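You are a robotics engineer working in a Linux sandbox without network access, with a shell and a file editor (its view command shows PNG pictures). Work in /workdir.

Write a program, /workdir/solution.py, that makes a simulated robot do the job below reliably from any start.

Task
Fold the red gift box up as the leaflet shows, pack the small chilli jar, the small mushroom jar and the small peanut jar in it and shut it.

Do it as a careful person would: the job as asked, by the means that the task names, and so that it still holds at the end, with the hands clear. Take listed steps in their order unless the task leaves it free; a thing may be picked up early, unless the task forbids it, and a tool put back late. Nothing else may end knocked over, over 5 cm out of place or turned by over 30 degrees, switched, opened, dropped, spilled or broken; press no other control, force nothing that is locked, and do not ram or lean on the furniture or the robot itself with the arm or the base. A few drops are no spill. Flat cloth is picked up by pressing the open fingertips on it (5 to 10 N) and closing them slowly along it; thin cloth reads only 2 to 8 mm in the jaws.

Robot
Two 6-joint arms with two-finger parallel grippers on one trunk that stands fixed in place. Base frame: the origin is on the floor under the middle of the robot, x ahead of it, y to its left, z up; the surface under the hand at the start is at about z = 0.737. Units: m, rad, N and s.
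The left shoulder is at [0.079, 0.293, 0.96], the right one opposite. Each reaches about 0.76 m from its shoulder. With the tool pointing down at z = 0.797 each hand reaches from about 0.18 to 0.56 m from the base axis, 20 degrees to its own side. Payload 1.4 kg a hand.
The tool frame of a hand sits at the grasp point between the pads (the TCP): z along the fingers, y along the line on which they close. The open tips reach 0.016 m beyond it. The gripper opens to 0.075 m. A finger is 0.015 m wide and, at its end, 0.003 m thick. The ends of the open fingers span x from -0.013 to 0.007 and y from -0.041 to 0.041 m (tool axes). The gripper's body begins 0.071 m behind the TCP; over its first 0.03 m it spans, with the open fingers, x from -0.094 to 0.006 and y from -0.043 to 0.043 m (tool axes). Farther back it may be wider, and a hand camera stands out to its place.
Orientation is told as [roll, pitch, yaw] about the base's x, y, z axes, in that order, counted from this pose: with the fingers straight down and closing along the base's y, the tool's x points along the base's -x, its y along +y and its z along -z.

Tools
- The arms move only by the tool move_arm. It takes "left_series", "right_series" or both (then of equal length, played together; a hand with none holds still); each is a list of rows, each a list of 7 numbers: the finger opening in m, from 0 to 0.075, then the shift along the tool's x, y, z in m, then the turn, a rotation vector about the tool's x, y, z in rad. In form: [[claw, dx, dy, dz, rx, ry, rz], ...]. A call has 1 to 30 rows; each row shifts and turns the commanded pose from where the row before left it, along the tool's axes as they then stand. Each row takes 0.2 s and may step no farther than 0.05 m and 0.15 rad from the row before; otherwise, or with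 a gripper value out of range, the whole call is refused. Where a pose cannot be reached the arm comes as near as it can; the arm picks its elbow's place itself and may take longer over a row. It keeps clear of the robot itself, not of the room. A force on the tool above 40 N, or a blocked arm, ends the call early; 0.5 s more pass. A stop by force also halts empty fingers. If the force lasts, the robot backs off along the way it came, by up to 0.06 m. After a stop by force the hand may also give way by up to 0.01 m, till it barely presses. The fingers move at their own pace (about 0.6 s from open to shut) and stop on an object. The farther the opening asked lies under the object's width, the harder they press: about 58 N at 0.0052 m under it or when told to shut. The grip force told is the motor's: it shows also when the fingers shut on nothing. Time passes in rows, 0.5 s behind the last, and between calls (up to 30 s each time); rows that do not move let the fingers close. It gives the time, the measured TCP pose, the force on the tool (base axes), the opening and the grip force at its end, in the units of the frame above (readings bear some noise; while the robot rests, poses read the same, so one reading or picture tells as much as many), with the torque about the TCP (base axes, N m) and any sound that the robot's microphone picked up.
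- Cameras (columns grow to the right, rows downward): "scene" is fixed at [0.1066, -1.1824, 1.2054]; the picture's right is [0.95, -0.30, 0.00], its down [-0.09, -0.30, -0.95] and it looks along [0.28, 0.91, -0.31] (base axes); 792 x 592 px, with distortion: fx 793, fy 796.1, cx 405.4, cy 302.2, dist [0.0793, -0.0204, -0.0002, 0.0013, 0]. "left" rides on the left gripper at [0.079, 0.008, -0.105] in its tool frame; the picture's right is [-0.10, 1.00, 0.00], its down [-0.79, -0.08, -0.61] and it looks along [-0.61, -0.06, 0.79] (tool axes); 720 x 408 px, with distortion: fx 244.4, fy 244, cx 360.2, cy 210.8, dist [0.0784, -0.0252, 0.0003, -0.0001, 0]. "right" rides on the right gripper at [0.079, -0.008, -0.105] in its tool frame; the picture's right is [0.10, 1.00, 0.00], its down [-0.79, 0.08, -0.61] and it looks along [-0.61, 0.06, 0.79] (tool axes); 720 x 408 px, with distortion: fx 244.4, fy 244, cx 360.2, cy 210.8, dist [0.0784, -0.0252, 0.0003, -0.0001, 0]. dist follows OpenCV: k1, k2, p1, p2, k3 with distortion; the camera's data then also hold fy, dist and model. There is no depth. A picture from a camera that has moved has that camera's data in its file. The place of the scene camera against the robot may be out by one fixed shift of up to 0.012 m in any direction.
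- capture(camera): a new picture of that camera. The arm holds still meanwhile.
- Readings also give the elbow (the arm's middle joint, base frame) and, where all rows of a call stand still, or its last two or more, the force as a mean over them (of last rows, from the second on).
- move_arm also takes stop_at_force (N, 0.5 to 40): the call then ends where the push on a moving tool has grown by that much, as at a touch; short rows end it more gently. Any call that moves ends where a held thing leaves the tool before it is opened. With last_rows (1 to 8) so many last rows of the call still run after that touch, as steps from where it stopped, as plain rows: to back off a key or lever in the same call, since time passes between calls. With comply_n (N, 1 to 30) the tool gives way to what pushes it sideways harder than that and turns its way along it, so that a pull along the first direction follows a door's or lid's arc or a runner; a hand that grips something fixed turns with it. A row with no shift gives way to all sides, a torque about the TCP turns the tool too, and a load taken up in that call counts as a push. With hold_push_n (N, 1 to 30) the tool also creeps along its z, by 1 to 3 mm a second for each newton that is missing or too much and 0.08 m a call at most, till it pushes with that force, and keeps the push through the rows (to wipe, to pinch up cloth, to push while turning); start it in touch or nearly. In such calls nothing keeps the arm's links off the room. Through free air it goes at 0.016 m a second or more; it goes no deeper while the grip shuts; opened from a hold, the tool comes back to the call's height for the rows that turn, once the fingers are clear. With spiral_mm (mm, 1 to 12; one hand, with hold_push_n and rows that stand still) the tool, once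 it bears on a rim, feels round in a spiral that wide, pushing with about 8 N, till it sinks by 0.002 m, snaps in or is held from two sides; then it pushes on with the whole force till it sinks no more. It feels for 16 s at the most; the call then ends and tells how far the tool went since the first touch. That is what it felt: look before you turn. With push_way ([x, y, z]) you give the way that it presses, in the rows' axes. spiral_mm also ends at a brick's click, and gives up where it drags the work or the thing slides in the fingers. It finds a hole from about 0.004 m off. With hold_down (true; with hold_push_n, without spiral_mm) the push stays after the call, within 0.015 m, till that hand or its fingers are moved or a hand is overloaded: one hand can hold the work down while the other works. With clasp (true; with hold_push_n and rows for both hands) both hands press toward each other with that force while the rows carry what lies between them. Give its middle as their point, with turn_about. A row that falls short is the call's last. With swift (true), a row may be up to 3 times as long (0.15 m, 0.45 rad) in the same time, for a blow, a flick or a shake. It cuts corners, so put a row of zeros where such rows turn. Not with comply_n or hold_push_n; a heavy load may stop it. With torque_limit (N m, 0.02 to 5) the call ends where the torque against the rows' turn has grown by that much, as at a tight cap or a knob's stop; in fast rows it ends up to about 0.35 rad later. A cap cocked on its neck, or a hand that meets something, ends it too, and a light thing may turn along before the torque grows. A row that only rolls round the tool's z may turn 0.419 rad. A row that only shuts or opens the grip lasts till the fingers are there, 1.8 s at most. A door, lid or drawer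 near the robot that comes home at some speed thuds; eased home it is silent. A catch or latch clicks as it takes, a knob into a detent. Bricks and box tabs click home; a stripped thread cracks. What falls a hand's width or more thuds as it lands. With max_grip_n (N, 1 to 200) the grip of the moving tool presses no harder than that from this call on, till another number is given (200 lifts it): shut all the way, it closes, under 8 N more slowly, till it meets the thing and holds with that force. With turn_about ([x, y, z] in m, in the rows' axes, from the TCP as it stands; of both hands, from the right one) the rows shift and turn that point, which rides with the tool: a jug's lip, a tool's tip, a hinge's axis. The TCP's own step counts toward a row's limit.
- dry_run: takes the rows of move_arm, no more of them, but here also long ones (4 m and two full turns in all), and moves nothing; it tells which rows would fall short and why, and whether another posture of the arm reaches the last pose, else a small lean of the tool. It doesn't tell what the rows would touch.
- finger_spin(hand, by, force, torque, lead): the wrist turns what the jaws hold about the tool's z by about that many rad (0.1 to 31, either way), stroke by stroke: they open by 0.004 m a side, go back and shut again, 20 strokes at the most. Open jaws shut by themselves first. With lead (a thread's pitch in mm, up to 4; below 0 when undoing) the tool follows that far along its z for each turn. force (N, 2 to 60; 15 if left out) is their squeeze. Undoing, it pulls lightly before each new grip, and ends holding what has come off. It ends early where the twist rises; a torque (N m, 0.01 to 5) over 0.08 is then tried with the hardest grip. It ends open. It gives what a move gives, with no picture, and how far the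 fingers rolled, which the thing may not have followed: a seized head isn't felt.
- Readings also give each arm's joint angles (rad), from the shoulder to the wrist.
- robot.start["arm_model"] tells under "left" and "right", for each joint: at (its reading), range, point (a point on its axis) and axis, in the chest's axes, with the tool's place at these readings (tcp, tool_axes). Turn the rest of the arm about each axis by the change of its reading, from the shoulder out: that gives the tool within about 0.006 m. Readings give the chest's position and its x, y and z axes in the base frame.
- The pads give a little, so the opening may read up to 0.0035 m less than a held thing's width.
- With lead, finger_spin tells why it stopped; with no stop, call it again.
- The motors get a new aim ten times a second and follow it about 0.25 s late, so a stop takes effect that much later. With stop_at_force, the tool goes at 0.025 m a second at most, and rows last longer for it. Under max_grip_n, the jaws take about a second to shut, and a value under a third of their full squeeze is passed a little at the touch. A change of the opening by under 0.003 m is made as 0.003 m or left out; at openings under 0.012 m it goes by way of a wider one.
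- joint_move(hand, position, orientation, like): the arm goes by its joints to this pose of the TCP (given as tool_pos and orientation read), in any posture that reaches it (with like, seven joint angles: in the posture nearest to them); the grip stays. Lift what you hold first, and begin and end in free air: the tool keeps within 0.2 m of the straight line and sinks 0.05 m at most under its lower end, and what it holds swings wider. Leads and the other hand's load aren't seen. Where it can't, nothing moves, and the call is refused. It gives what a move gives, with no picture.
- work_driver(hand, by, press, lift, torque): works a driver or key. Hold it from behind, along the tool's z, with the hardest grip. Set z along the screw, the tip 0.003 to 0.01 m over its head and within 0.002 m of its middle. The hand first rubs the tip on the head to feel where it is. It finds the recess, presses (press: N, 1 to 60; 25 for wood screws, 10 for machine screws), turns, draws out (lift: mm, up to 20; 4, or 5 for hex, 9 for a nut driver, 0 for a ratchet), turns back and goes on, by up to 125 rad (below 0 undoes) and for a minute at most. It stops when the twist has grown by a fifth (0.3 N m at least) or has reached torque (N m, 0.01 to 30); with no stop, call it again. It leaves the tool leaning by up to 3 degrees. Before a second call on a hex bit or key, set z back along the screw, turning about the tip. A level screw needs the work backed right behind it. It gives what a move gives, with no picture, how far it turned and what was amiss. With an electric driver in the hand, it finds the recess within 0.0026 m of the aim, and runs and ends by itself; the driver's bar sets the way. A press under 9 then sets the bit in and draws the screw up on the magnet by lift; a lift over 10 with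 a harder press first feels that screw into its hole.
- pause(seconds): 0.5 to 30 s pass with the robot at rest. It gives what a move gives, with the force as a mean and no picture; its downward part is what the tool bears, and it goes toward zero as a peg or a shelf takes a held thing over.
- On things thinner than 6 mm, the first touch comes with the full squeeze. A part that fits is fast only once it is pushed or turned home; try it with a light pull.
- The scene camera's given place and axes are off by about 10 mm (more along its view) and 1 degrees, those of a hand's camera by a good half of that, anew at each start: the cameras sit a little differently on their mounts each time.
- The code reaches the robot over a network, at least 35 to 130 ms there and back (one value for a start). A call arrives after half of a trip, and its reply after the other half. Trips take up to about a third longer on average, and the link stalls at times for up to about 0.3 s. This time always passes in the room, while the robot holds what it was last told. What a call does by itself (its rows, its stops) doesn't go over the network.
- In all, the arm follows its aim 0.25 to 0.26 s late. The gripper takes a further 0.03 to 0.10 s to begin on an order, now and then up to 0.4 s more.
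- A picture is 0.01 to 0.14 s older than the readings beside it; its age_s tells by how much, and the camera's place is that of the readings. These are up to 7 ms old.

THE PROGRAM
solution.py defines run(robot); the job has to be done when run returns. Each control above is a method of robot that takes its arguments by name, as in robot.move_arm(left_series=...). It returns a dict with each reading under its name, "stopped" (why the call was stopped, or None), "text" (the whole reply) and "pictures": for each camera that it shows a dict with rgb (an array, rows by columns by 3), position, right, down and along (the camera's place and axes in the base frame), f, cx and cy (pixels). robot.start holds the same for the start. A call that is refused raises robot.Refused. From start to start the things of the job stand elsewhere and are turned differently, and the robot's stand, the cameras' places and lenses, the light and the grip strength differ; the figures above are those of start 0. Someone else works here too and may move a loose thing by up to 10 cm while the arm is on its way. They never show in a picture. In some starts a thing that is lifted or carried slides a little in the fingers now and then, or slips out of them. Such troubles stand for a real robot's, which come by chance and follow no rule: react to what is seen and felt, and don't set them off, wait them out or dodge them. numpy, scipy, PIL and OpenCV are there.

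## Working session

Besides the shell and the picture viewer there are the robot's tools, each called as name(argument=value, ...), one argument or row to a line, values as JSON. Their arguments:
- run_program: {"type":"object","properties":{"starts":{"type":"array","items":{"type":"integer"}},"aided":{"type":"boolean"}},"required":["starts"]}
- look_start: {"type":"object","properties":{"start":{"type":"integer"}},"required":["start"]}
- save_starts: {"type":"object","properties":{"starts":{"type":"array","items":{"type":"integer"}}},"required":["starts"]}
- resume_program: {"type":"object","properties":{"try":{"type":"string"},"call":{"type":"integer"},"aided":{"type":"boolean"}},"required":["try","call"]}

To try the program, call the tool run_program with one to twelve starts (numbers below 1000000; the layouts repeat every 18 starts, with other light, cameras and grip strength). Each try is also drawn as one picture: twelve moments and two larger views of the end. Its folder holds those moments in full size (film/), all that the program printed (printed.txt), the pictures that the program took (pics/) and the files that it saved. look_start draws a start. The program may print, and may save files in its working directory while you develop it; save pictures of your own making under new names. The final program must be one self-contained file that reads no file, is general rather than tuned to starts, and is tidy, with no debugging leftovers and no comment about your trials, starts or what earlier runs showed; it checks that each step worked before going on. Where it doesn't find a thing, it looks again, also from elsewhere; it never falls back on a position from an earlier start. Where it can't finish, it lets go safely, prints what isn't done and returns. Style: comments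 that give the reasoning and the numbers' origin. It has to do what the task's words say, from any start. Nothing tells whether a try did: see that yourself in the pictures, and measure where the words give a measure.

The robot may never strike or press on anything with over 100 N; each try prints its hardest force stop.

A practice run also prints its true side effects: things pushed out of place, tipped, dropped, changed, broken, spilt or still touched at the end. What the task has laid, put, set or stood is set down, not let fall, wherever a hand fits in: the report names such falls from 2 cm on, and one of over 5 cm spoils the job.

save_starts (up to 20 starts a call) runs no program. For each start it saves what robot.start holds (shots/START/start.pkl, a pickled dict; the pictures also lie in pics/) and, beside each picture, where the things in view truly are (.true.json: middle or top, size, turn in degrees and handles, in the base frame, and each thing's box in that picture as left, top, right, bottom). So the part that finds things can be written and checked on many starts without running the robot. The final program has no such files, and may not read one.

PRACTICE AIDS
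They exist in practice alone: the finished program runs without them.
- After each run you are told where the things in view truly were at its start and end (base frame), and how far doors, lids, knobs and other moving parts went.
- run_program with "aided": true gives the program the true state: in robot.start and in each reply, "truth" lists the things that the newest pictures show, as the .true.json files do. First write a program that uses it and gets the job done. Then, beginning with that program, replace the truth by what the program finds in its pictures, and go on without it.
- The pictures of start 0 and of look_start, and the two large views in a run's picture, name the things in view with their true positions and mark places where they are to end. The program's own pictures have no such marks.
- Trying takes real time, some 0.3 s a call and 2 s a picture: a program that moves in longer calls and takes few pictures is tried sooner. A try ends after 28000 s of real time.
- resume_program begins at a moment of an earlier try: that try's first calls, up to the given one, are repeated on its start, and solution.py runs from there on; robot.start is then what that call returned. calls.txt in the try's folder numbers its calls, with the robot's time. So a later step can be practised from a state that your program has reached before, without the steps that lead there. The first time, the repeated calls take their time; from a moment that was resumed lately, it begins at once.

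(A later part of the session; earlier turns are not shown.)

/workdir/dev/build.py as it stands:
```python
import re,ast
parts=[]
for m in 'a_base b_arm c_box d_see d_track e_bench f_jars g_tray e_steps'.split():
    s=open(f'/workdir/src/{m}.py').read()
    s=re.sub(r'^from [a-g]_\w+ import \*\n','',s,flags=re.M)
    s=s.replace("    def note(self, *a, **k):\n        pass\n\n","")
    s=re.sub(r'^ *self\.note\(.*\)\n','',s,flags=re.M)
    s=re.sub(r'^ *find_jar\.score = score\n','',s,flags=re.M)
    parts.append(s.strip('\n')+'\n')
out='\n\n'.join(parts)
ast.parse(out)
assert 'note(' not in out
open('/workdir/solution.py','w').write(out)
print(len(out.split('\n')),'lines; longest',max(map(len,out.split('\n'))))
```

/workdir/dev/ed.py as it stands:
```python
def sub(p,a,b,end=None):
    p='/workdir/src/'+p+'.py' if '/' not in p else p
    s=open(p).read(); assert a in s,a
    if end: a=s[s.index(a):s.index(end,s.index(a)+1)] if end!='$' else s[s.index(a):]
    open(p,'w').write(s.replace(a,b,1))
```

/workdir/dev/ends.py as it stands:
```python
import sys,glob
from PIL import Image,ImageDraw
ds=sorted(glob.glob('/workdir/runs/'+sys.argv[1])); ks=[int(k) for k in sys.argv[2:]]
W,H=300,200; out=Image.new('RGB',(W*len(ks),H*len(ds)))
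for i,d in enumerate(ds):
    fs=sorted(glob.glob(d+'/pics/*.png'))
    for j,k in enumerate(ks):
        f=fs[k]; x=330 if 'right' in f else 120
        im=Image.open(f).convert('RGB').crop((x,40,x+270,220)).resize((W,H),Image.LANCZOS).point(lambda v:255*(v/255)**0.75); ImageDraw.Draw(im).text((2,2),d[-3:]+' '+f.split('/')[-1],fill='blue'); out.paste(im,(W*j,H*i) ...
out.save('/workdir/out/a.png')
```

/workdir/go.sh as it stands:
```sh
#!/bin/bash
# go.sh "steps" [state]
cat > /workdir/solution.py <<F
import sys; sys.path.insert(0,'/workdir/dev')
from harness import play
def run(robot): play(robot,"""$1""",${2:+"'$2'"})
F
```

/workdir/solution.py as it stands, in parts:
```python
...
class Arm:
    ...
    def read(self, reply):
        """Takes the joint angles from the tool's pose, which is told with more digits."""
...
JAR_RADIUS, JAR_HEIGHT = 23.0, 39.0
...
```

View /workdir/out/a.png

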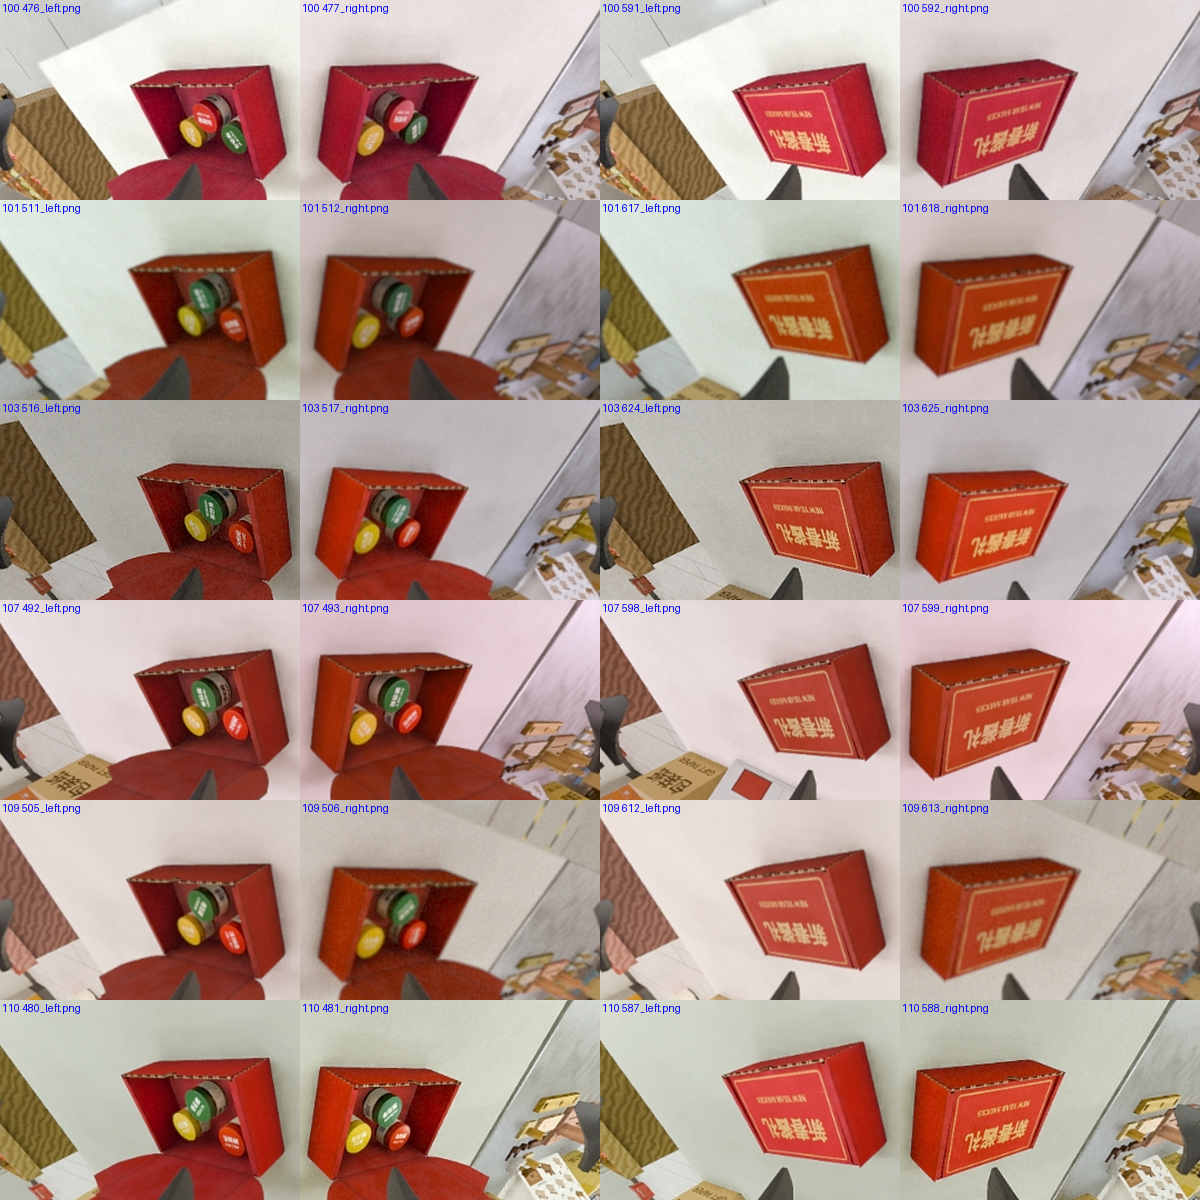

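run_program(
  starts=[201,203,204,205,207,214],
)

```text
start 201: the program ran to its end; ended at 841 s after 556 calls; force stops 0; side effects: none; picture: runs/099_start201/film.png
truly, at the start (base frame, m): red gift box middle [0.286, 0.086, 0.742], turned -112.0 degrees; small chilli jar middle [0.468, 0.379, 0.76], turned -60.0 degrees; red gift box inside top [0.289, 0.084, 0.743], turned -112.0 degrees; small mushroom jar middle [0.48, 0.288, 0.76], turned 101.0 degrees; small peanut jar middle [0.29, -0.356, 0.76], turned -115.0 degrees; red gift box right outer wall middle [0.234, -0.04, 0.742], turned to 0.0 degrees (shut 90.0, open 0.0); red gift box right back ear middle [0.322, -0.067, 0.742], turned to 0.0 degrees (shut 90.0, open 0.0); red gift box right wall top middle [0.22, -0.073, 0.742], turned to 0.0 degrees (shut 90.0, open 0.0); red gift box right inner wall middle [0.206, -0.105, 0.742], turned to 0.0 degrees (shut 90.0, open 0.0); red gift box right front ear middle [0.151, 0.004, 0.742], turned to -0.0 degrees (shut 90.0, open 0.0); red gift box right lid wing middle [0.414, -0.093, 0.742], turned to 0.0 degrees (shut 90.0, open 0.0); red gift box back wall middle [0.373, 0.05, 0.742], turned to -0.0 degrees (shut 90.0, open 0.0); red gift box front wall middle [0.199, 0.122, 0.742], turned to 0.0 degrees (shut 90.0, open 0.0); red gift box lid middle [0.458, 0.015, 0.742], turned to -0.0 degrees (shut 90.0, open 0.0); red gift box tuck flap middle [0.54, -0.019, 0.742], turned to -0.0 degrees (shut 90.0, open 0.0); red gift box left back ear middle [0.42, 0.168, 0.742], turned to 0.0 degrees (shut 90.0, open 0.0)
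truly, at the end (base frame, m): red gift box left wall top middle [0.404, 0.106, 0.807], turned to 91.3 degrees (shut 90.0, open 0.0); red gift box right wall top middle [0.417, -0.094, 0.807], turned to 91.2 degrees (shut 90.0, open 0.0); red gift box left outer wall middle [0.403, 0.109, 0.774], turned to 89.6 degrees (shut 90.0, open 0.0); red gift box left lid wing middle [0.405, 0.098, 0.78], turned to 90.3 degrees (shut 90.0, open 0.0); red gift box left inner wall middle [0.404, 0.102, 0.775], turned to 88.1 degrees (shut 90.0, open 0.0); red gift box right outer wall middle [0.417, -0.097, 0.774], turned to 89.6 degrees (shut 90.0, open 0.0); red gift box right lid wing middle [0.417, -0.086, 0.78], turned to 90.5 degrees (shut 90.0, open 0.0); red gift box right inner wall middle [0.417, -0.09, 0.775], turned to 88.2 degrees (shut 90.0, open 0.0); red gift box lid middle [0.411, 0.006, 0.804], turned to 91.1 degrees (shut 90.0, open 0.0); red gift box front wall middle [0.349, 0.002, 0.774], turned to 89.2 degrees (shut 90.0, open 0.0); red gift box back wall middle [0.471, 0.01, 0.774], turned to 91.1 degrees (shut 90.0, open 0.0)
truly, parts that move: red gift box right outer wall turns from 90 (shut) to 0 (open) degrees: 0 at the start, -4.7 to 90.4 on the way, 89.6 at the end; red gift box right back ear turns from 90 (shut) to 0 (open) degrees: 0 at the start, 0 to 172 on the way, 89.6 at the end; red gift box right wall top turns from 90 (shut) to 0 (open) degrees: 0 at the start, -0.1 to 99.2 on the way, 91.2 at the end; red gift box right inner wall turns from 90 (shut) to 0 (open) degrees: 0 at the start, 0 to 109.9 on the way, 88.2 at the end; red gift box right front ear turns from 90 (shut) to 0 (open) degrees: -0 at the start, -2.7 to 170.8 on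 the way, 89.5 at the end; red gift box right lid wing turns from 90 (shut) to 0 (open) degrees: 0 at the start, -2.6 to 172 on the way, 90.5 at the end; red gift box back wall turns from 90 (shut) to 0 (open) degrees: -0 at the start, -0 to 91.2 on the way, 91.1 at the end; red gift box front wall turns from 90 (shut) to 0 (open) degrees: 0 at the start, 0 to 137.2 on the way, 89.2 at the end
Could not move the jars aside: the chilli jar is no longer where it was. Trying again.
The box is folded, packed and shut.

start 203: the program ran to its end; ended at 786 s after 544 calls; force stops 0; side effects: none; picture: runs/099_start203/film.png
truly, at the start (base frame, m): red gift box middle [0.315, -0.113, 0.734], turned -82.0 degrees; small chilli jar middle [0.35, 0.149, 0.752], turned -139.0 degrees; red gift box inside top [0.319, -0.113, 0.735], turned -82.0 degrees; small mushroom jar middle [0.4, 0.255, 0.752], turned -143.0 degrees; small peanut jar middle [0.372, -0.415, 0.752], turned 156.0 degrees; red gift box left inner wall middle [0.286, 0.092, 0.734], turned to 0.0 degrees (shut 90.0, open 0.0); red gift box left wall top middle [0.291, 0.057, 0.734], turned to 0.0 degrees (shut 90.0, open 0.0); red gift box left outer wall middle [0.296, 0.022, 0.734], turned to 0.0 degrees (shut 90.0, open 0.0); red gift box left back ear middle [0.389, 0.026, 0.734], turned to 0.0 degrees (shut 90.0, open 0.0); red gift box left front ear middle [0.206, 0.0, 0.734], turned to -0.0 degrees (shut 90.0, open 0.0); red gift box right outer wall middle [0.334, -0.248, 0.734], turned to 0.0 degrees (shut 90.0, open 0.0); red gift box right wall top middle [0.339, -0.283, 0.734], turned to 0.0 degrees (shut 90.0, open 0.0); red gift box right inner wall middle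 [0.344, -0.318, 0.734], turned to 0.0 degrees (shut 90.0, open 0.0); red gift box left lid wing middle [0.484, 0.028, 0.734], turned to 0.0 degrees (shut 90.0, open 0.0); red gift box right back ear middle [0.425, -0.226, 0.734], turned to 0.0 degrees (shut 90.0, open 0.0); red gift box right front ear middle [0.241, -0.252, 0.734], turned to 0.0 degrees (shut 90.0, open 0.0)
truly, at the end (base frame, m): red gift box right wall top middle [0.4, -0.107, 0.799], turned to 92.1 degrees (shut 90.0, open 0.0); red gift box left wall top middle [0.397, 0.093, 0.799], turned to 92.2 degrees (shut 90.0, open 0.0); red gift box right outer wall middle [0.4, -0.111, 0.767], turned to 89.6 degrees (shut 90.0, open 0.0); red gift box left outer wall middle [0.397, 0.096, 0.767], turned to 89.6 degrees (shut 90.0, open 0.0); red gift box right lid wing middle [0.401, -0.098, 0.772], turned to 91.9 degrees (shut 90.0, open 0.0); red gift box right inner wall middle [0.4, -0.103, 0.767], turned to 87.3 degrees (shut 90.0, open 0.0); red gift box left lid wing middle [0.398, 0.084, 0.772], turned to 91.7 degrees (shut 90.0, open 0.0); red gift box left inner wall middle [0.397, 0.089, 0.767], turned to 87.2 degrees (shut 90.0, open 0.0); red gift box lid middle [0.399, -0.007, 0.797], turned to 91.0 degrees (shut 90.0, open 0.0); red gift box front wall middle [0.337, -0.008, 0.766], turned to 89.2 degrees (shut 90.0, open 0.0); red gift box back wall middle [0.46, -0.006, 0.767], turned to 91.2 degrees (shut 90.0, open 0.0); leaflet middle [0.731, 0.069, 0.865], turned -85.0 degrees
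truly, parts that move: red gift box left inner wall turns from 90 (shut) to 0 (open) degrees: 0 at the start, 0 to 106.5 on the way, 87.2 at the end; red gift box left wall top turns from 90 (shut) to 0 (open) degrees: 0 at the start, -0.3 to 99.5 on the way, 92.2 at the end; red gift box left outer wall turns from 90 (shut) to 0 (open) degrees: 0 at the start, -0.8 to 90.4 on the way, 89.6 at the end; red gift box left back ear turns from 90 (shut) to 0 (open) degrees: 0 at the start, 0 to 172 on the way, 89.6 at the end; red gift box left front ear turns from 90 (shut) to 0 (open) degrees: -0 at the start, -3.2 to 172 on the way, 89.5 at the end; red gift box right outer wall turns from 90 (shut) to 0 (open) degrees: 0 at the start, -5.6 to 90.4 on the way, 89.6 at the end; red gift box right wall top turns from 90 (shut) to 0 (open) degrees: 0 at the start, -0.1 to 99.6 on the way, 92.1 at the end; red gift box right inner wall turns from 90 (shut) to 0 (open) degrees: 0 at the start, 0 to 108.1 on the way, 87.3 at the end
The box is folded, packed and shut.

start 204: the program ran to its end; ended at 783 s after 542 calls; force stops 0; side effects: none; picture: runs/099_start204/film.png
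truly, at the start (base frame, m): red gift box middle [0.424, 0.042, 0.744], turned -100.0 degrees; small chilli jar middle [0.552, 0.414, 0.762], turned -179.0 degrees; red gift box inside top [0.428, 0.041, 0.745], turned -100.0 degrees; small mushroom jar middle [0.415, 0.327, 0.762], turned 114.0 degrees; small peanut jar middle [0.597, -0.227, 0.762], turned -14.0 degrees; red gift box left front ear middle [0.355, 0.183, 0.744], turned to -0.0 degrees (shut 90.0, open 0.0); red gift box left wall top middle [0.454, 0.211, 0.744], turned to 0.0 degrees (shut 90.0, open 0.0); red gift box left outer wall middle [0.448, 0.176, 0.744], turned to 0.0 degrees (shut 90.0, open 0.0); red gift box left inner wall middle [0.46, 0.246, 0.744], turned to 0.0 degrees (shut 90.0, open 0.0); red gift box front wall middle [0.332, 0.058, 0.744], turned to 0.0 degrees (shut 90.0, open 0.0); red gift box left back ear middle [0.537, 0.152, 0.744], turned to 0.0 degrees (shut 90.0, open 0.0); red gift box back wall middle [0.517, 0.026, 0.744], turned to -0.0 degrees (shut 90.0, open 0.0); red gift box right inner wall middle [0.389, -0.162, 0.744], turned to 0.0 degrees (shut 90.0, open 0.0); red gift box right front ear middle [0.311, -0.068, 0.744], turned to -0.0 degrees (shut 90.0, open 0.0); red gift box right wall top middle [0.395, -0.127, 0.744], turned to 0.0 degrees (shut 90.0, open 0.0); red gift box left lid wing middle [0.629, 0.125, 0.744], turned to 0.0 degrees (shut 90.0, open 0.0)
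truly, at the end (base frame, m): red gift box middle [0.383, -0.014, 0.744], turned -84.0 degrees; red gift box right wall top middle [0.393, -0.114, 0.809], turned to 91.0 degrees (shut 90.0, open 0.0); red gift box left wall top middle [0.373, 0.086, 0.809], turned to 90.7 degrees (shut 90.0, open 0.0); red gift box right outer wall middle [0.393, -0.117, 0.776], turned to 89.6 degrees (shut 90.0, open 0.0); red gift box right lid wing middle [0.392, -0.105, 0.782], turned to 90.5 degrees (shut 90.0, open 0.0); red gift box left outer wall middle [0.373, 0.089, 0.776], turned to 89.6 degrees (shut 90.0, open 0.0); red gift box right inner wall middle [0.393, -0.11, 0.777], turned to 88.4 degrees (shut 90.0, open 0.0); red gift box left lid wing middle [0.375, 0.077, 0.782], turned to 90.6 degrees (shut 90.0, open 0.0); red gift box left inner wall middle [0.374, 0.082, 0.777], turned to 88.7 degrees (shut 90.0, open 0.0); red gift box lid middle [0.383, -0.014, 0.806], turned to 91.0 degrees (shut 90.0, open 0.0); red gift box front wall middle [0.321, -0.02, 0.776], turned to 89.2 degrees (shut 90.0, open 0.0); red gift box tuck flap middle [0.324, -0.02, 0.775], turned to 88.6 degrees (shut 90.0, open 0.0); red gift box back wall middle [0.444, -0.008, 0.776], turned to 91.2 degrees (shut 90.0, open 0.0)
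truly, parts that move: red gift box left front ear turns from 90 (shut) to 0 (open) degrees: -0 at the start, -3.4 to 172 on the way, 89.5 at the end; red gift box left wall top turns from 90 (shut) to 0 (open) degrees: 0 at the start, -0.3 to 99 on the way, 90.7 at the end; red gift box left outer wall turns from 90 (shut) to 0 (open) degrees: 0 at the start, -3.3 to 90.4 on the way, 89.6 at the end; red gift box left inner wall turns from 90 (shut) to 0 (open) degrees: 0 at the start, 0 to 106.1 on the way, 88.7 at the end; red gift box front wall turns from 90 (shut) to 0 (open) degrees: 0 at the start, 0 to 137.2 on the way, 89.2 at the end; red gift box left back ear turns from 90 (shut) to 0 (open) degrees: 0 at the start, 0 to 172 on the way, 89.6 at the end; red gift box back wall turns from 90 (shut) to 0 (open) degrees: -0 at the start, -0.1 to 91.2 on the way, 91.2 at the end; red gift box right inner wall turns from 90 (shut) to 0 (open) degrees: 0 at the start, 0 to 110.5 on the way, 88.4 at the end
The box is folded, packed and shut.

start 205: the program ran to its end; ended at 852 s after 567 calls; force stops 0; side effects: none; picture: runs/099_start205/film.png
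truly, at the start (base frame, m): red gift box middle [0.396, -0.149, 0.737], turned -61.0 degrees; small chilli jar middle [0.512, 0.233, 0.755], turned -111.0 degrees; red gift box inside top [0.399, -0.147, 0.739], turned -61.0 degrees; small mushroom jar middle [0.401, 0.12, 0.755], turned 162.0 degrees; small peanut jar middle [0.468, -0.469, 0.755], turned -176.0 degrees; red gift box left inner wall middle [0.296, 0.033, 0.737], turned to 0.0 degrees (shut 90.0, open 0.0); red gift box left wall top middle [0.313, 0.002, 0.737], turned to 0.0 degrees (shut 90.0, open 0.0); red gift box left outer wall middle [0.33, -0.029, 0.737], turned to 0.0 degrees (shut 90.0, open 0.0); red gift box left back ear middle [0.415, 0.008, 0.737], turned to 0.0 degrees (shut 90.0, open 0.0); red gift box left front ear middle [0.253, -0.082, 0.737], turned to -0.0 degrees (shut 90.0, open 0.0); red gift box front wall middle [0.314, -0.194, 0.737], turned to 0.0 degrees (shut 90.0, open 0.0); red gift box left lid wing middle [0.504, 0.044, 0.737], turned to 0.0 degrees (shut 90.0, open 0.0); red gift box right front ear middle [0.376, -0.305, 0.737], turned to -0.0 degrees (shut 90.0, open 0.0); red gift box right outer wall middle [0.461, -0.268, 0.737], turned to 0.0 degrees (shut 90.0, open 0.0); red gift box back wall middle [0.478, -0.103, 0.737], turned to -0.0 degrees (shut 90.0, open 0.0); red gift box right wall top middle [0.479, -0.299, 0.737], turned to 0.0 degrees (shut 90.0, open 0.0)
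truly, at the end (base frame, m): red gift box right wall top middle [0.436, -0.111, 0.802], turned to 90.7 degrees (shut 90.0, open 0.0); red gift box left wall top middle [0.42, 0.089, 0.802], turned to 90.5 degrees (shut 90.0, open 0.0); red gift box right outer wall middle [0.436, -0.114, 0.77], turned to 89.6 degrees (shut 90.0, open 0.0); red gift box right lid wing middle [0.436, -0.102, 0.776], turned to 90.7 degrees (shut 90.0, open 0.0); red gift box right inner wall middle [0.436, -0.107, 0.77], turned to 88.7 degrees (shut 90.0, open 0.0); red gift box left outer wall middle [0.42, 0.092, 0.77], turned to 89.6 degrees (shut 90.0, open 0.0); red gift box left lid wing middle [0.421, 0.081, 0.776], turned to 89.9 degrees (shut 90.0, open 0.0); red gift box left inner wall middle [0.42, 0.085, 0.77], turned to 88.9 degrees (shut 90.0, open 0.0); red gift box lid middle [0.428, -0.011, 0.8], turned to 91.0 degrees (shut 90.0, open 0.0); red gift box front wall middle [0.366, -0.016, 0.77], turned to 89.2 degrees (shut 90.0, open 0.0); red gift box tuck flap middle [0.369, -0.016, 0.769], turned to 88.6 degrees (shut 90.0, open 0.0); red gift box back wall middle [0.488, -0.006, 0.77], turned to 91.2 degrees (shut 90.0, open 0.0)
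truly, parts that move: red gift box left inner wall turns from 90 (shut) to 0 (open) degrees: 0 at the start, 0 to 109.7 on the way, 88.9 at the end; red gift box left wall top turns from 90 (shut) to 0 (open) degrees: 0 at the start, -0.3 to 99.3 on the way, 90.5 at the end; red gift box left outer wall turns from 90 (shut) to 0 (open) degrees: 0 at the start, -4 to 90.4 on the way, 89.6 at the end; red gift box left back ear turns from 90 (shut) to 0 (open) degrees: 0 at the start, 0 to 172 on the way, 89.6 at the end; red gift box left front ear turns from 90 (shut) to 0 (open) degrees: -0 at the start, -4 to 172 on the way, 89.5 at the end; red gift box front wall turns from 90 (shut) to 0 (open) degrees: 0 at the start, 0 to 137.4 on the way, 89.2 at the end; red gift box left lid wing turns from 90 (shut) to 0 (open) degrees: 0 at the start, 0 to 172 on the way, 89.9 at the end; red gift box right front ear turns from 90 (shut) to 0 (open) degrees: -0 at the start, -3.4 to 171.9 on the way, 89.5 at the end
The box is folded, packed and shut.

start 207: the program ran to its end; ended at 842 s after 578 calls; force stops 0; side effects: none; picture: runs/099_start207/film.png
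truly, at the start (base frame, m): red gift box middle [0.366, -0.178, 0.741], turned -110.0 degrees; small chilli jar middle [0.498, 0.197, 0.759], turned -8.0 degrees; red gift box inside top [0.37, -0.179, 0.743], turned -110.0 degrees; small mushroom jar middle [0.588, 0.056, 0.759], turned 87.0 degrees; small peanut jar middle [0.452, -0.625, 0.759], turned -142.0 degrees; red gift box right outer wall middle [0.321, -0.306, 0.741], turned to 0.0 degrees (shut 90.0, open 0.0); red gift box right wall top middle [0.309, -0.34, 0.741], turned to 0.0 degrees (shut 90.0, open 0.0); red gift box right front ear middle [0.236, -0.267, 0.741], turned to -0.0 degrees (shut 90.0, open 0.0); red gift box right back ear middle [0.411, -0.329, 0.741], turned to 0.0 degrees (shut 90.0, open 0.0); red gift box front wall middle [0.278, -0.146, 0.741], turned to 0.0 degrees (shut 90.0, open 0.0); red gift box right inner wall middle [0.297, -0.373, 0.741], turned to 0.0 degrees (shut 90.0, open 0.0); red gift box back wall middle [0.455, -0.209, 0.741], turned to -0.0 degrees (shut 90.0, open 0.0); red gift box right lid wing middle [0.504, -0.35, 0.741], turned to 0.0 degrees (shut 90.0, open 0.0); red gift box lid middle [0.542, -0.24, 0.741], turned to -0.0 degrees (shut 90.0, open 0.0); red gift box left outer wall middle [0.412, -0.049, 0.741], turned to 0.0 degrees (shut 90.0, open 0.0); red gift box left front ear middle [0.322, -0.027, 0.741], turned to -0.0 degrees (shut 90.0, open 0.0)
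truly, at the end (base frame, m): red gift box right wall top middle [0.401, -0.11, 0.806], turned to 90.8 degrees (shut 90.0, open 0.0); red gift box left wall top middle [0.384, 0.09, 0.806], turned to 90.9 degrees (shut 90.0, open 0.0); red gift box right outer wall middle [0.401, -0.113, 0.774], turned to 89.6 degrees (shut 90.0, open 0.0); red gift box right lid wing middle [0.401, -0.101, 0.78], turned to 89.9 degrees (shut 90.0, open 0.0); red gift box right inner wall middle [0.401, -0.106, 0.774], turned to 88.6 degrees (shut 90.0, open 0.0); red gift box left outer wall middle [0.384, 0.093, 0.774], turned to 89.6 degrees (shut 90.0, open 0.0); red gift box left lid wing middle [0.385, 0.082, 0.78], turned to 90.5 degrees (shut 90.0, open 0.0); red gift box left inner wall middle [0.385, 0.086, 0.774], turned to 88.5 degrees (shut 90.0, open 0.0); red gift box lid middle [0.393, -0.01, 0.804], turned to 91.0 degrees (shut 90.0, open 0.0); red gift box front wall middle [0.331, -0.015, 0.773], turned to 89.2 degrees (shut 90.0, open 0.0); red gift box tuck flap middle [0.334, -0.015, 0.772], turned to 88.6 degrees (shut 90.0, open 0.0); red gift box back wall middle [0.453, -0.005, 0.774], turned to 91.2 degrees (shut 90.0, open 0.0)
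truly, parts that move: red gift box right outer wall turns from 90 (shut) to 0 (open) degrees: 0 at the start, -4.2 to 90.4 on the way, 89.6 at the end; red gift box right wall top turns from 90 (shut) to 0 (open) degrees: 0 at the start, -0.2 to 92.4 on the way, 90.8 at the end; red gift box right front ear turns from 90 (shut) to 0 (open) degrees: -0 at the start, -2.9 to 172 on the way, 89.5 at the end; red gift box right back ear turns from 90 (shut) to 0 (open) degrees: 0 at the start, 0 to 172 on the way, 89.6 at the end; red gift box front wall turns from 90 (shut) to 0 (open) degrees: 0 at the start, 0 to 137.2 on the way, 89.2 at the end; red gift box right inner wall turns from 90 (shut) to 0 (open) degrees: 0 at the start, 0 to 108 on the way, 88.6 at the end; red gift box back wall turns from 90 (shut) to 0 (open) degrees: -0 at the start, -0 to 91.2 on the way, 91.2 at the end; red gift box right lid wing turns from 90 (shut) to 0 (open) degrees: 0 at the start, -2.4 to 172 on the way, 89.9 at the end
Could not move the jars aside: the chilli jar is no longer where it was. Trying again.
The box is folded, packed and shut.

start 214: the program ran to its end; ended at 870 s after 616 calls; force stops 0; side effects: none; picture: runs/099_start214/film.png
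truly, at the start (base frame, m): red gift box middle [0.346, -0.148, 0.75], turned -106.0 degrees; small chilli jar middle [0.412, 0.138, 0.768], turned 13.0 degrees; red gift box inside top [0.349, -0.15, 0.751], turned -106.0 degrees; small mushroom jar middle [0.499, 0.147, 0.768], turned 128.0 degrees; small peanut jar middle [0.488, -0.423, 0.768], turned 46.0 degrees; red gift box right outer wall middle [0.308, -0.279, 0.75], turned to 0.0 degrees (shut 90.0, open 0.0); red gift box right wall top middle [0.298, -0.314, 0.75], turned to 0.0 degrees (shut 90.0, open 0.0); red gift box right front ear middle [0.221, -0.245, 0.75], turned to -0.0 degrees (shut 90.0, open 0.0); red gift box right inner wall middle [0.288, -0.347, 0.75], turned to 0.0 degrees (shut 90.0, open 0.0); red gift box right back ear middle [0.399, -0.297, 0.75], turned to 0.0 degrees (shut 90.0, open 0.0); red gift box front wall middle [0.256, -0.122, 0.75], turned to 0.0 degrees (shut 90.0, open 0.0); red gift box back wall middle [0.436, -0.175, 0.75], turned to -0.0 degrees (shut 90.0, open 0.0); red gift box right lid wing middle [0.493, -0.312, 0.75], turned to 0.0 degrees (shut 90.0, open 0.0); red gift box lid middle [0.525, -0.2, 0.75], turned to -0.0 degrees (shut 90.0, open 0.0); red gift box left outer wall middle [0.383, -0.018, 0.75], turned to 0.0 degrees (shut 90.0, open 0.0); red gift box left front ear middle [0.292, 0.0, 0.75], turned to -0.0 degrees (shut 90.0, open 0.0)
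truly, at the end (base frame, m): red gift box right wall top middle [0.396, -0.111, 0.815], turned to 91.7 degrees (shut 90.0, open 0.0); red gift box left wall top middle [0.374, 0.088, 0.815], turned to 90.5 degrees (shut 90.0, open 0.0); red gift box right outer wall middle [0.397, -0.114, 0.783], turned to 89.6 degrees (shut 90.0, open 0.0); red gift box right lid wing middle [0.396, -0.103, 0.788], turned to 89.8 degrees (shut 90.0, open 0.0); red gift box right inner wall middle [0.396, -0.107, 0.783], turned to 87.6 degrees (shut 90.0, open 0.0); red gift box left outer wall middle [0.374, 0.092, 0.783], turned to 89.6 degrees (shut 90.0, open 0.0); red gift box left lid wing middle [0.376, 0.08, 0.788], turned to 89.4 degrees (shut 90.0, open 0.0); red gift box left inner wall middle [0.375, 0.084, 0.783], turned to 88.8 degrees (shut 90.0, open 0.0); red gift box lid middle [0.386, -0.011, 0.813], turned to 91.2 degrees (shut 90.0, open 0.0); red gift box front wall middle [0.324, -0.018, 0.782], turned to 89.3 degrees (shut 90.0, open 0.0); red gift box tuck flap middle [0.327, -0.018, 0.781], turned to 88.5 degrees (shut 90.0, open 0.0); red gift box back wall middle [0.446, -0.005, 0.783], turned to 91.1 degrees (shut 90.0, open 0.0)
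truly, parts that move: red gift box right outer wall turns from 90 (shut) to 0 (open) degrees: 0 at the start, -4.1 to 90.4 on the way, 89.6 at the end; red gift box right wall top turns from 90 (shut) to 0 (open) degrees: 0 at the start, -0.2 to 97.6 on the way, 91.7 at the end; red gift box right front ear turns from 90 (shut) to 0 (open) degrees: -0 at the start, -2.8 to 171.9 on the way, 89.5 at the end; red gift box right inner wall turns from 90 (shut) to 0 (open) degrees: 0 at the start, 0 to 98.8 on the way, 87.6 at the end; red gift box right back ear turns from 90 (shut) to 0 (open) degrees: 0 at the start, 0 to 172 on the way, 89.6 at the end; red gift box front wall turns from 90 (shut) to 0 (open) degrees: 0 at the start, 0 to 137 on the way, 89.3 at the end; red gift box back wall turns from 90 (shut) to 0 (open) degrees: -0 at the start, -0.2 to 91.2 on the way, 91.1 at the end; red gift box right lid wing turns from 90 (shut) to 0 (open) degrees: 0 at the start, -2.6 to 172 on the way, 89.8 at the end
Could not move the jars aside: the chilli jar is no longer where it was. Trying again.
The box is folded, packed and shut.
```

```bash
cd /workdir; python3 dev/ends.py '099_*' -16 -15 -2 -1; cmp solution.py old/solution_098.py && echo same; grep -nE "open\(|import |start [0-9]|trial|earlier run|TODO|debug|truth" solution.py; python3 - <<'E'
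import ast,re
s=open('/workdir/solution.py').read(); t=ast.parse(s)
names=[n.name for n in ast.walk(t) if isinstance(n,(ast.FunctionDef,ast.ClassDef))]+[x.id for n in t.body if isinstance(n,ast.Assign) for g in n.targets for x in ast.walk(g) if isinstance(x,ast.Name)]+[a.name for n in t.body if isinstance(n,ast.ImportFrom) for a in n.names]
print('unused:',[n for n in names if len(re.findall(r'\b'+n+r'\b',s))<2])
E
for d in runs/098_* runs/099_*; do echo -n "${d#runs/} $(grep -c . $d/printed.txt); "; done
```

```text
same
12:from collections import Counter
13:from copy import deepcopy
14:from dataclasses import dataclass, field, replace
15:from functools import cached_property, partial
16:from itertools import product
18:import cv2
19:import numpy as np
20:from scipy.ndimage import map_coordinates
21:from scipy.optimize import least_squares
22:from scipy.spatial.transform import Rotation
unused: ['JAR_RADIUS', 'JAR_HEIGHT']
098_start100 1; 098_start101 1; 098_start103 1; 098_start107 1; 098_start109 2; 098_start110 1; 099_start201 2; 099_start203 1; 099_start204 1; 099_start205 1; 099_start207 2; 099_start214 2; 
```

View /workdir/out/a.png

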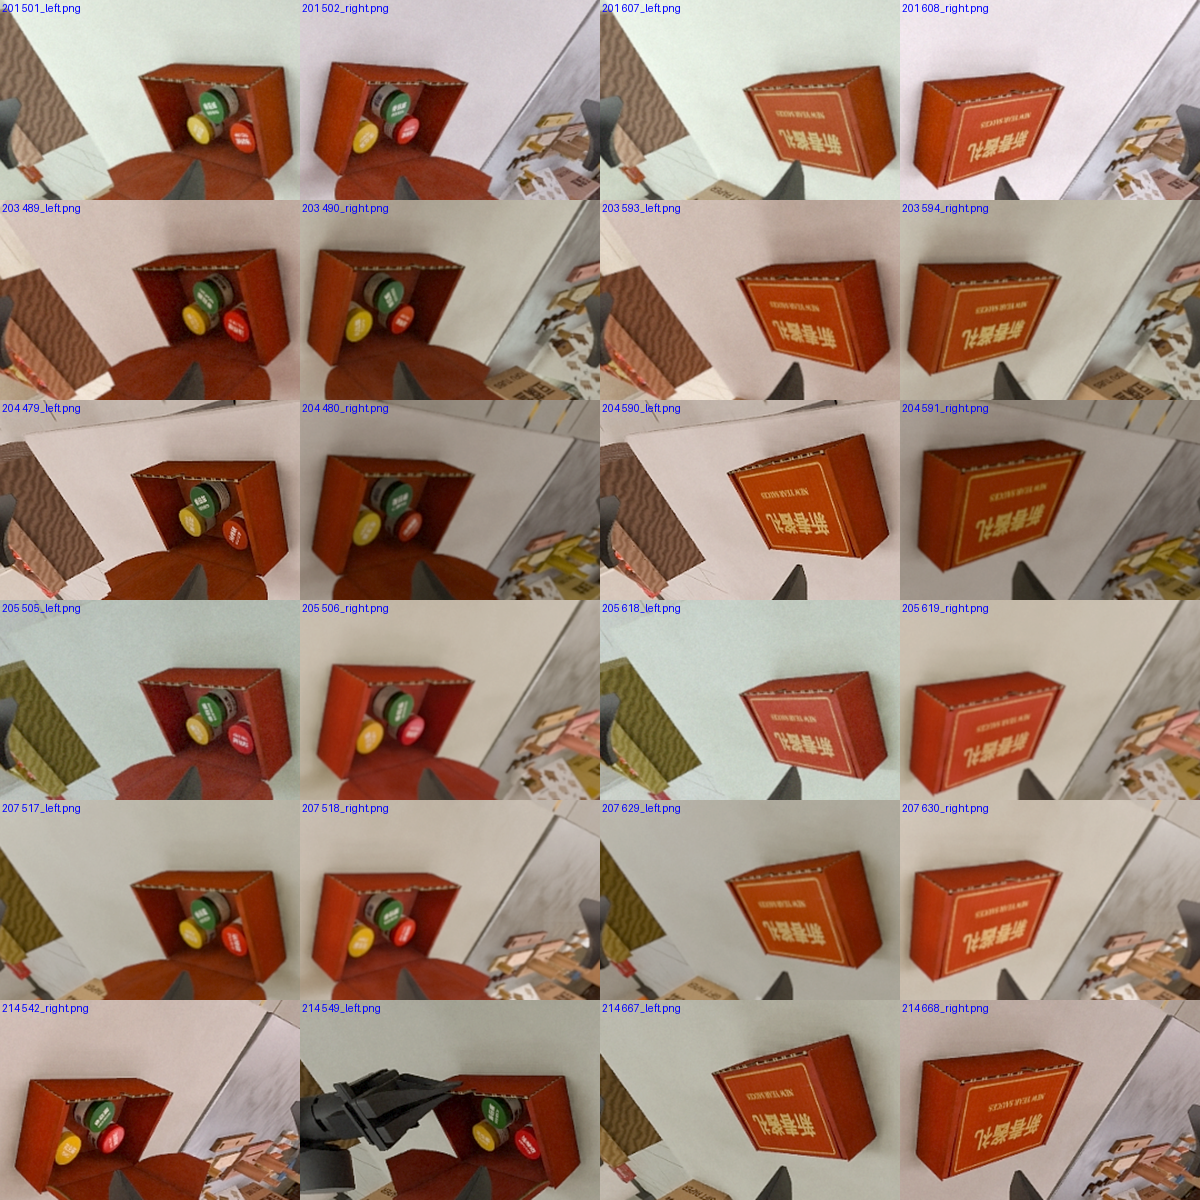

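```bash
cd /workdir && grep -m1 "== pack" runs/097_start33/log.txt | cut -c1-40; N=$(grep -m1 "== pack" runs/097_start33/log.txt | awk '{print $1}'); python3 - <<'E'
import sys; sys.path.insert(0,'dev')
from ed import sub
sub('d_track','JAR_RADIUS, JAR_HEIGHT = 23.0, 39.0\n','')
sub('d_track','''# Half rings round a jar: radius, height, 1 if on the camera's side, and what the lid's colour and
# paleness count there. The lamps' glare can whiten the top of the lid, but not its skirt.
''','''# Half rings round a jar, which is 46 mm wide and 39 mm high: radius, height, 1 if on the camera's
# side, and what the lid's colour and paleness count there. The lamps' glare can whiten the top of
# the lid, but not its skirt.
''')
E
./go.sh "opt(stop='wings',fix=False,fails=8,drop=6) loud('jar down') work" 097_start33/s$N.pkl
```

```text
390 == pack the jars t=1067/552 bw=89 lo
```

resume_program(
  try="097_start33",
  call=390,
  aided=true,
)

```text
start 33: the program ran to its end; ended at 552 s after 1 calls; force stops 0; side effects: none; picture: runs/100_start33/film.png
truly, at the start (base frame, m): red gift box middle [0.342, -0.05, 0.736], turned -100.0 degrees; small chilli jar middle [0.638, 0.101, 0.754], turned 133.0 degrees; red gift box inside top [0.346, -0.051, 0.738], turned -100.0 degrees; small mushroom jar middle [0.505, 0.313, 0.754], turned -118.0 degrees; small peanut jar middle [0.442, -0.389, 0.754], turned 121.0 degrees; red gift box left front ear middle [0.272, 0.091, 0.736], turned to -0.0 degrees (shut 90.0, open 0.0); red gift box left wall top middle [0.371, 0.119, 0.736], turned to 0.0 degrees (shut 90.0, open 0.0); red gift box left outer wall middle [0.365, 0.084, 0.736], turned to 0.0 degrees (shut 90.0, open 0.0); red gift box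 left inner wall middle [0.377, 0.154, 0.736], turned to 0.0 degrees (shut 90.0, open 0.0); red gift box right outer wall middle [0.318, -0.184, 0.736], turned to 0.0 degrees (shut 90.0, open 0.0); red gift box left back ear middle [0.455, 0.06, 0.736], turned to 0.0 degrees (shut 90.0, open 0.0); red gift box right front ear middle [0.229, -0.16, 0.736], turned to -0.0 degrees (shut 90.0, open 0.0); red gift box right wall top middle [0.312, -0.219, 0.736], turned to 0.0 degrees (shut 90.0, open 0.0); red gift box front wall middle [0.249, -0.034, 0.736], turned to 0.0 degrees (shut 90.0, open 0.0); red gift box right back ear middle [0.411, -0.192, 0.736], turned to 0.0 degrees (shut 90.0, open 0.0); red gift box right inner wall middle [0.306, -0.254, 0.736], turned to 0.0 degrees (shut 90.0, open 0.0)
truly, at the end (base frame, m): red gift box middle [0.396, -0.001, 0.736], turned -91.0 degrees; small chilli jar middle [0.62, 0.184, 0.754], turned 141.0 degrees; red gift box inside top [0.4, -0.001, 0.738], turned -91.0 degrees; small mushroom jar middle [0.543, 0.33, 0.754], turned -116.0 degrees; small peanut jar middle [0.442, -0.389, 0.754], turned 121.0 degrees; red gift box left lid wing middle [0.455, 0.114, 0.862], turned to 0.0 degrees (shut 90.0, open 0.0); red gift box right lid wing middle [0.452, -0.118, 0.862], turned to 1.2 degrees (shut 90.0, open 0.0); red gift box left wall top middle [0.397, 0.099, 0.801], turned to 90.8 degrees (shut 90.0, open 0.0); red gift box right wall top middle [0.395, -0.101, 0.801], turned to 91.4 degrees (shut 90.0, open 0.0); red gift box left front ear middle [0.363, 0.099, 0.768], turned to 89.5 degrees (shut 90.0, open 0.0); red gift box left outer wall middle [0.397, 0.102, 0.769], turned to 89.6 degrees (shut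 90.0, open 0.0); red gift box right front ear middle [0.36, -0.101, 0.768], turned to 89.5 degrees (shut 90.0, open 0.0); red gift box right outer wall middle [0.395, -0.105, 0.769], turned to 89.6 degrees (shut 90.0, open 0.0); red gift box left inner wall middle [0.397, 0.095, 0.769], turned to 88.6 degrees (shut 90.0, open 0.0); red gift box right inner wall middle [0.395, -0.097, 0.769], turned to 88.0 degrees (shut 90.0, open 0.0); red gift box left back ear middle [0.432, 0.099, 0.768], turned to 89.5 degrees (shut 90.0, open 0.0)
truly, parts that move: red gift box left front ear turns from 90 (shut) to 0 (open) degrees: -0 at the start, -4 to 172 on the way, 89.5 at the end; red gift box left wall top turns from 90 (shut) to 0 (open) degrees: 0 at the start, -0.3 to 99.3 on the way, 90.8 at the end; red gift box left outer wall turns from 90 (shut) to 0 (open) degrees: 0 at the start, -1.1 to 90.4 on the way, 89.6 at the end; red gift box left inner wall turns from 90 (shut) to 0 (open) degrees: 0 at the start, 0 to 105.1 on the way, 88.6 at the end; red gift box right outer wall turns from 90 (shut) to 0 (open) degrees: 0 at the start, -3.6 to 90.4 on the way, 89.6 at the end; red gift box left back ear turns from 90 (shut) to 0 (open) degrees: 0 at the start, 0 to 172 on the way, 89.5 at the end; red gift box right front ear turns from 90 (shut) to 0 (open) degrees: -0 at the start, -3.1 to 171.4 on the way, 89.5 at the end; red gift box right wall top turns from 90 (shut) to 0 (open) degrees: 0 at the start, -0.1 to 99.3 on the way, 91.4 at the end
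SyntaxError('unterminated string literal (detected at line 1)', ('<string>', 1, 8, "j.loud('jar", 1, 8)) []
390 fail Le(-1,-0,-1)F(0,1,1) Re(-1,1,1)F(0,-0,0) bw=89 low=90 lwt=91 liw=89
```

```bash
cd /workdir && ./go.sh "opt(stop='wings',fix=False,fails=8,drop=6) loud('jar.down') work" 097_start33/s390.pkl
```

```text
(no output)
```

resume_program(
  try="097_start33",
  call=390,
  aided=true,
)

```text
start 33: the program ran to its end; ended at 819 s after 121 calls; force stops 0; side effects: gift peanut was dropped, not set down; small peanut jar was let fall 6 cm into its place; picture: runs/101_start33/film.png
truly, at the start (base frame, m): red gift box middle [0.342, -0.05, 0.736], turned -100.0 degrees; small chilli jar middle [0.638, 0.101, 0.754], turned 133.0 degrees; red gift box inside top [0.346, -0.051, 0.738], turned -100.0 degrees; small mushroom jar middle [0.505, 0.313, 0.754], turned -118.0 degrees; small peanut jar middle [0.442, -0.389, 0.754], turned 121.0 degrees; red gift box left front ear middle [0.272, 0.091, 0.736], turned to -0.0 degrees (shut 90.0, open 0.0); red gift box left wall top middle [0.371, 0.119, 0.736], turned to 0.0 degrees (shut 90.0, open 0.0); red gift box left outer wall middle [0.365, 0.084, 0.736], turned to 0.0 degrees (shut 90.0, open 0.0); red gift box left inner wall middle [0.377, 0.154, 0.736], turned to 0.0 degrees (shut 90.0, open 0.0); red gift box right outer wall middle [0.318, -0.184, 0.736], turned to 0.0 degrees (shut 90.0, open 0.0); red gift box left back ear middle [0.455, 0.06, 0.736], turned to 0.0 degrees (shut 90.0, open 0.0); red gift box right front ear middle [0.229, -0.16, 0.736], turned to -0.0 degrees (shut 90.0, open 0.0); red gift box right wall top middle [0.312, -0.219, 0.736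], turned to 0.0 degrees (shut 90.0, open 0.0); red gift box front wall middle [0.249, -0.034, 0.736], turned to 0.0 degrees (shut 90.0, open 0.0); red gift box right back ear middle [0.411, -0.192, 0.736], turned to 0.0 degrees (shut 90.0, open 0.0); red gift box right inner wall middle [0.306, -0.254, 0.736], turned to 0.0 degrees (shut 90.0, open 0.0)
truly, at the end (base frame, m): red gift box middle [0.396, -0.001, 0.736], turned -91.0 degrees; small chilli jar middle [0.62, 0.184, 0.754], turned 141.0 degrees; small mushroom jar middle [0.543, 0.33, 0.754], turned -116.0 degrees; small peanut jar middle [0.391, -0.062, 0.757], turned 134.0 degrees; red gift box left lid wing middle [0.455, 0.114, 0.862], turned to 0.0 degrees (shut 90.0, open 0.0); red gift box right lid wing middle [0.452, -0.118, 0.862], turned to 1.2 degrees (shut 90.0, open 0.0); red gift box left wall top middle [0.397, 0.099, 0.801], turned to 90.8 degrees (shut 90.0, open 0.0); red gift box right wall top middle [0.394, -0.101, 0.801], turned to 91.4 degrees (shut 90.0, open 0.0); red gift box left outer wall middle [0.397, 0.102, 0.769], turned to 89.6 degrees (shut 90.0, open 0.0); red gift box right outer wall middle [0.394, -0.105, 0.769], turned to 89.6 degrees (shut 90.0, open 0.0); red gift box left back ear middle [0.432, 0.099, 0.768], turned to 89.5 degrees (shut 90.0, open 0.0); red gift box right back ear middle [0.429, -0.102, 0.768], turned to 89.5 degrees (shut 90.0, open 0.0); red gift box left inner wall middle [0.397, 0.095, 0.769], turned to 88.6 degrees (shut 90.0, open 0.0); red gift box right inner wall middle [0.395, -0.097, 0.769], turned to 88.0 degrees (shut 90.0, open 0.0); red gift box left front ear middle [0.363, 0.099, 0.768], turned to 89.5 degrees (shut 90.0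, open 0.0); red gift box tuck flap middle [0.447, -0.002, 0.95], turned to -0.0 degrees (shut 90.0, open 0.0)
truly, parts that move: red gift box left front ear turns from 90 (shut) to 0 (open) degrees: -0 at the start, -0 to 89.5 on the way, 89.5 at the end; red gift box left wall top turns from 90 (shut) to 0 (open) degrees: 0 at the start, 0 to 90.8 on the way, 90.8 at the end; red gift box left outer wall turns from 90 (shut) to 0 (open) degrees: 0 at the start, 0 to 89.6 on the way, 89.6 at the end; red gift box left inner wall turns from 90 (shut) to 0 (open) degrees: 0 at the start, 0 to 88.6 on the way, 88.6 at the end; red gift box right outer wall turns from 90 (shut) to 0 (open) degrees: 0 at the start, 0 to 89.6 on the way, 89.6 at the end; red gift box left back ear turns from 90 (shut) to 0 (open) degrees: 0 at the start, 0 to 89.5 on the way, 89.5 at the end; red gift box right front ear turns from 90 (shut) to 0 (open) degrees: -0 at the start, -0 to 89.5 on the way, 89.5 at the end; red gift box right wall top turns from 90 (shut) to 0 (open) degrees: 0 at the start, 0 to 91.4 on the way, 91.4 at the end
Could not pack the jars: the hand has no jar. Trying again.
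401 fail the hand has no jar pack:153 stow:41 stow:157 set_down:104 Le(-1,-0,-1)F(0,1,1) Re(-0,-1,-2)F(-0,0,0)
438 fail the hand has no jar pack:153 stow:41 stow:157 set_down:104 Le(-0,1,-1)F(1,-1,-1) Re(-2,-3,-1)F(1,1,-1)
474 fail the hand has no jar pack:153 stow:41 stow:157 set_down:104 Le(1,1,-2)F(-0,-0,0) Re(-0,-1,-2)F(0,0,-0)
Failed('the peanut jar was not found') [('work', 232), ('recover', 119), ('recover', 216), ('seek_jars', 61), ('seek_jars', 44)]
510 fail Le(0,-0,-1)F(-1,0,1) Re(-1,-1,-1)F(0,0,0)
```

```bash
cd /workdir && sed -n 140,157p src/f_jars.py; cut -c1-130 runs/101_start33/log.txt | head -30; ls runs/101_start33/c4[0-2]*.pkl | xargs -n1 basename | cut -c1-10 | tr '\n' ' '
```

```text
    def pack(self):
        box = self.box
        spot, pitch, side = BERTHS[len(self.jars) - 1]
        if self.carried in self.jars and inside(FLOOR, box.own(self.jars[self.carried])[:2]):
            return self.retake(spot, pitch)
        name = max(self.jars, key=lambda name: side * self.jars[name][1])
        arm = self.left if self.jars[name][1] > -60 else self.right
        if not self.jar_aim(arm, name, self.jars[name], pitch):
            return self.park(name)  # to where the hand can take it as the box asks
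        goal = box.aim((*spot, CARD + self.pick(arm, name, pitch)), hand(pitch), 0, JAR_GRASP)
        gate, self.carried = self.gate(arm, goal.axes), name
        behind = [gate.moved(box.axes @ (110, arm.side * 25, -20))] * int(box.own(arm.aim.at)[0] > 120)
        self.carry(arm, *behind, gate, goal.moved(80 * Z - 10 * X))
        self.stow(arm, goal)

    def stow(self, arm, goal):
        self.settle(arm, within=3, tries=2)
        self.set_down(arm, goal)
390 == pack the jars t=0/0 bw=89 low=90 lwt=91 liw=89
393 jar seen [-4.3  1.6  0. ] Re(1,2,2)F(1,-1,-2) box(-1,0,0,0,0)
396 jar 45.1 Re(3,0,1)F(1,-0,-1)
401 fail the hand has no jar pack:153 stow:41 stow:157 set_down:104 Le(-1,-0,-1)F(0,1,1) Re(-0,-1,-2)F(-0,0,0)
411 track (391,1,-0) e(1.3,-0.4,0.4) l=6 rlw=2/1 0.7s
438 fail the hand has no jar pack:153 stow:41 stow:157 set_down:104 Le(-0,1,-1)F(1,-1,-1) Re(-2,-3,-1)F(1,1,-1)
447 track (391,2,-0) e(1.6,-0.1,0.3) l=5 rlw=2/1 0.8s
474 fail the hand has no jar pack:153 stow:41 stow:157 set_down:104 Le(1,1,-2)F(-0,-0,0) Re(-0,-1,-2)F(0,0,-0)
483 track (390,1,-0) e(-0.0,-0.3,0.2) l=5 rlw=1/1 3.3s
Failed('the peanut jar was not found') [('work', 232), ('recover', 119), ('recover', 216), ('seek_jars', 61), ('seek_jars', 44)]
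510 fail Le(0,-0,-1)F(-1,0,1) Re(-1,-1,-1)F(0,0,0)
c402_scene c410_left_ c411_right c415_right c419_left_ c420_right c422_left_ c423_right c425_left_ c426_right c428_left_ c429_right 
```

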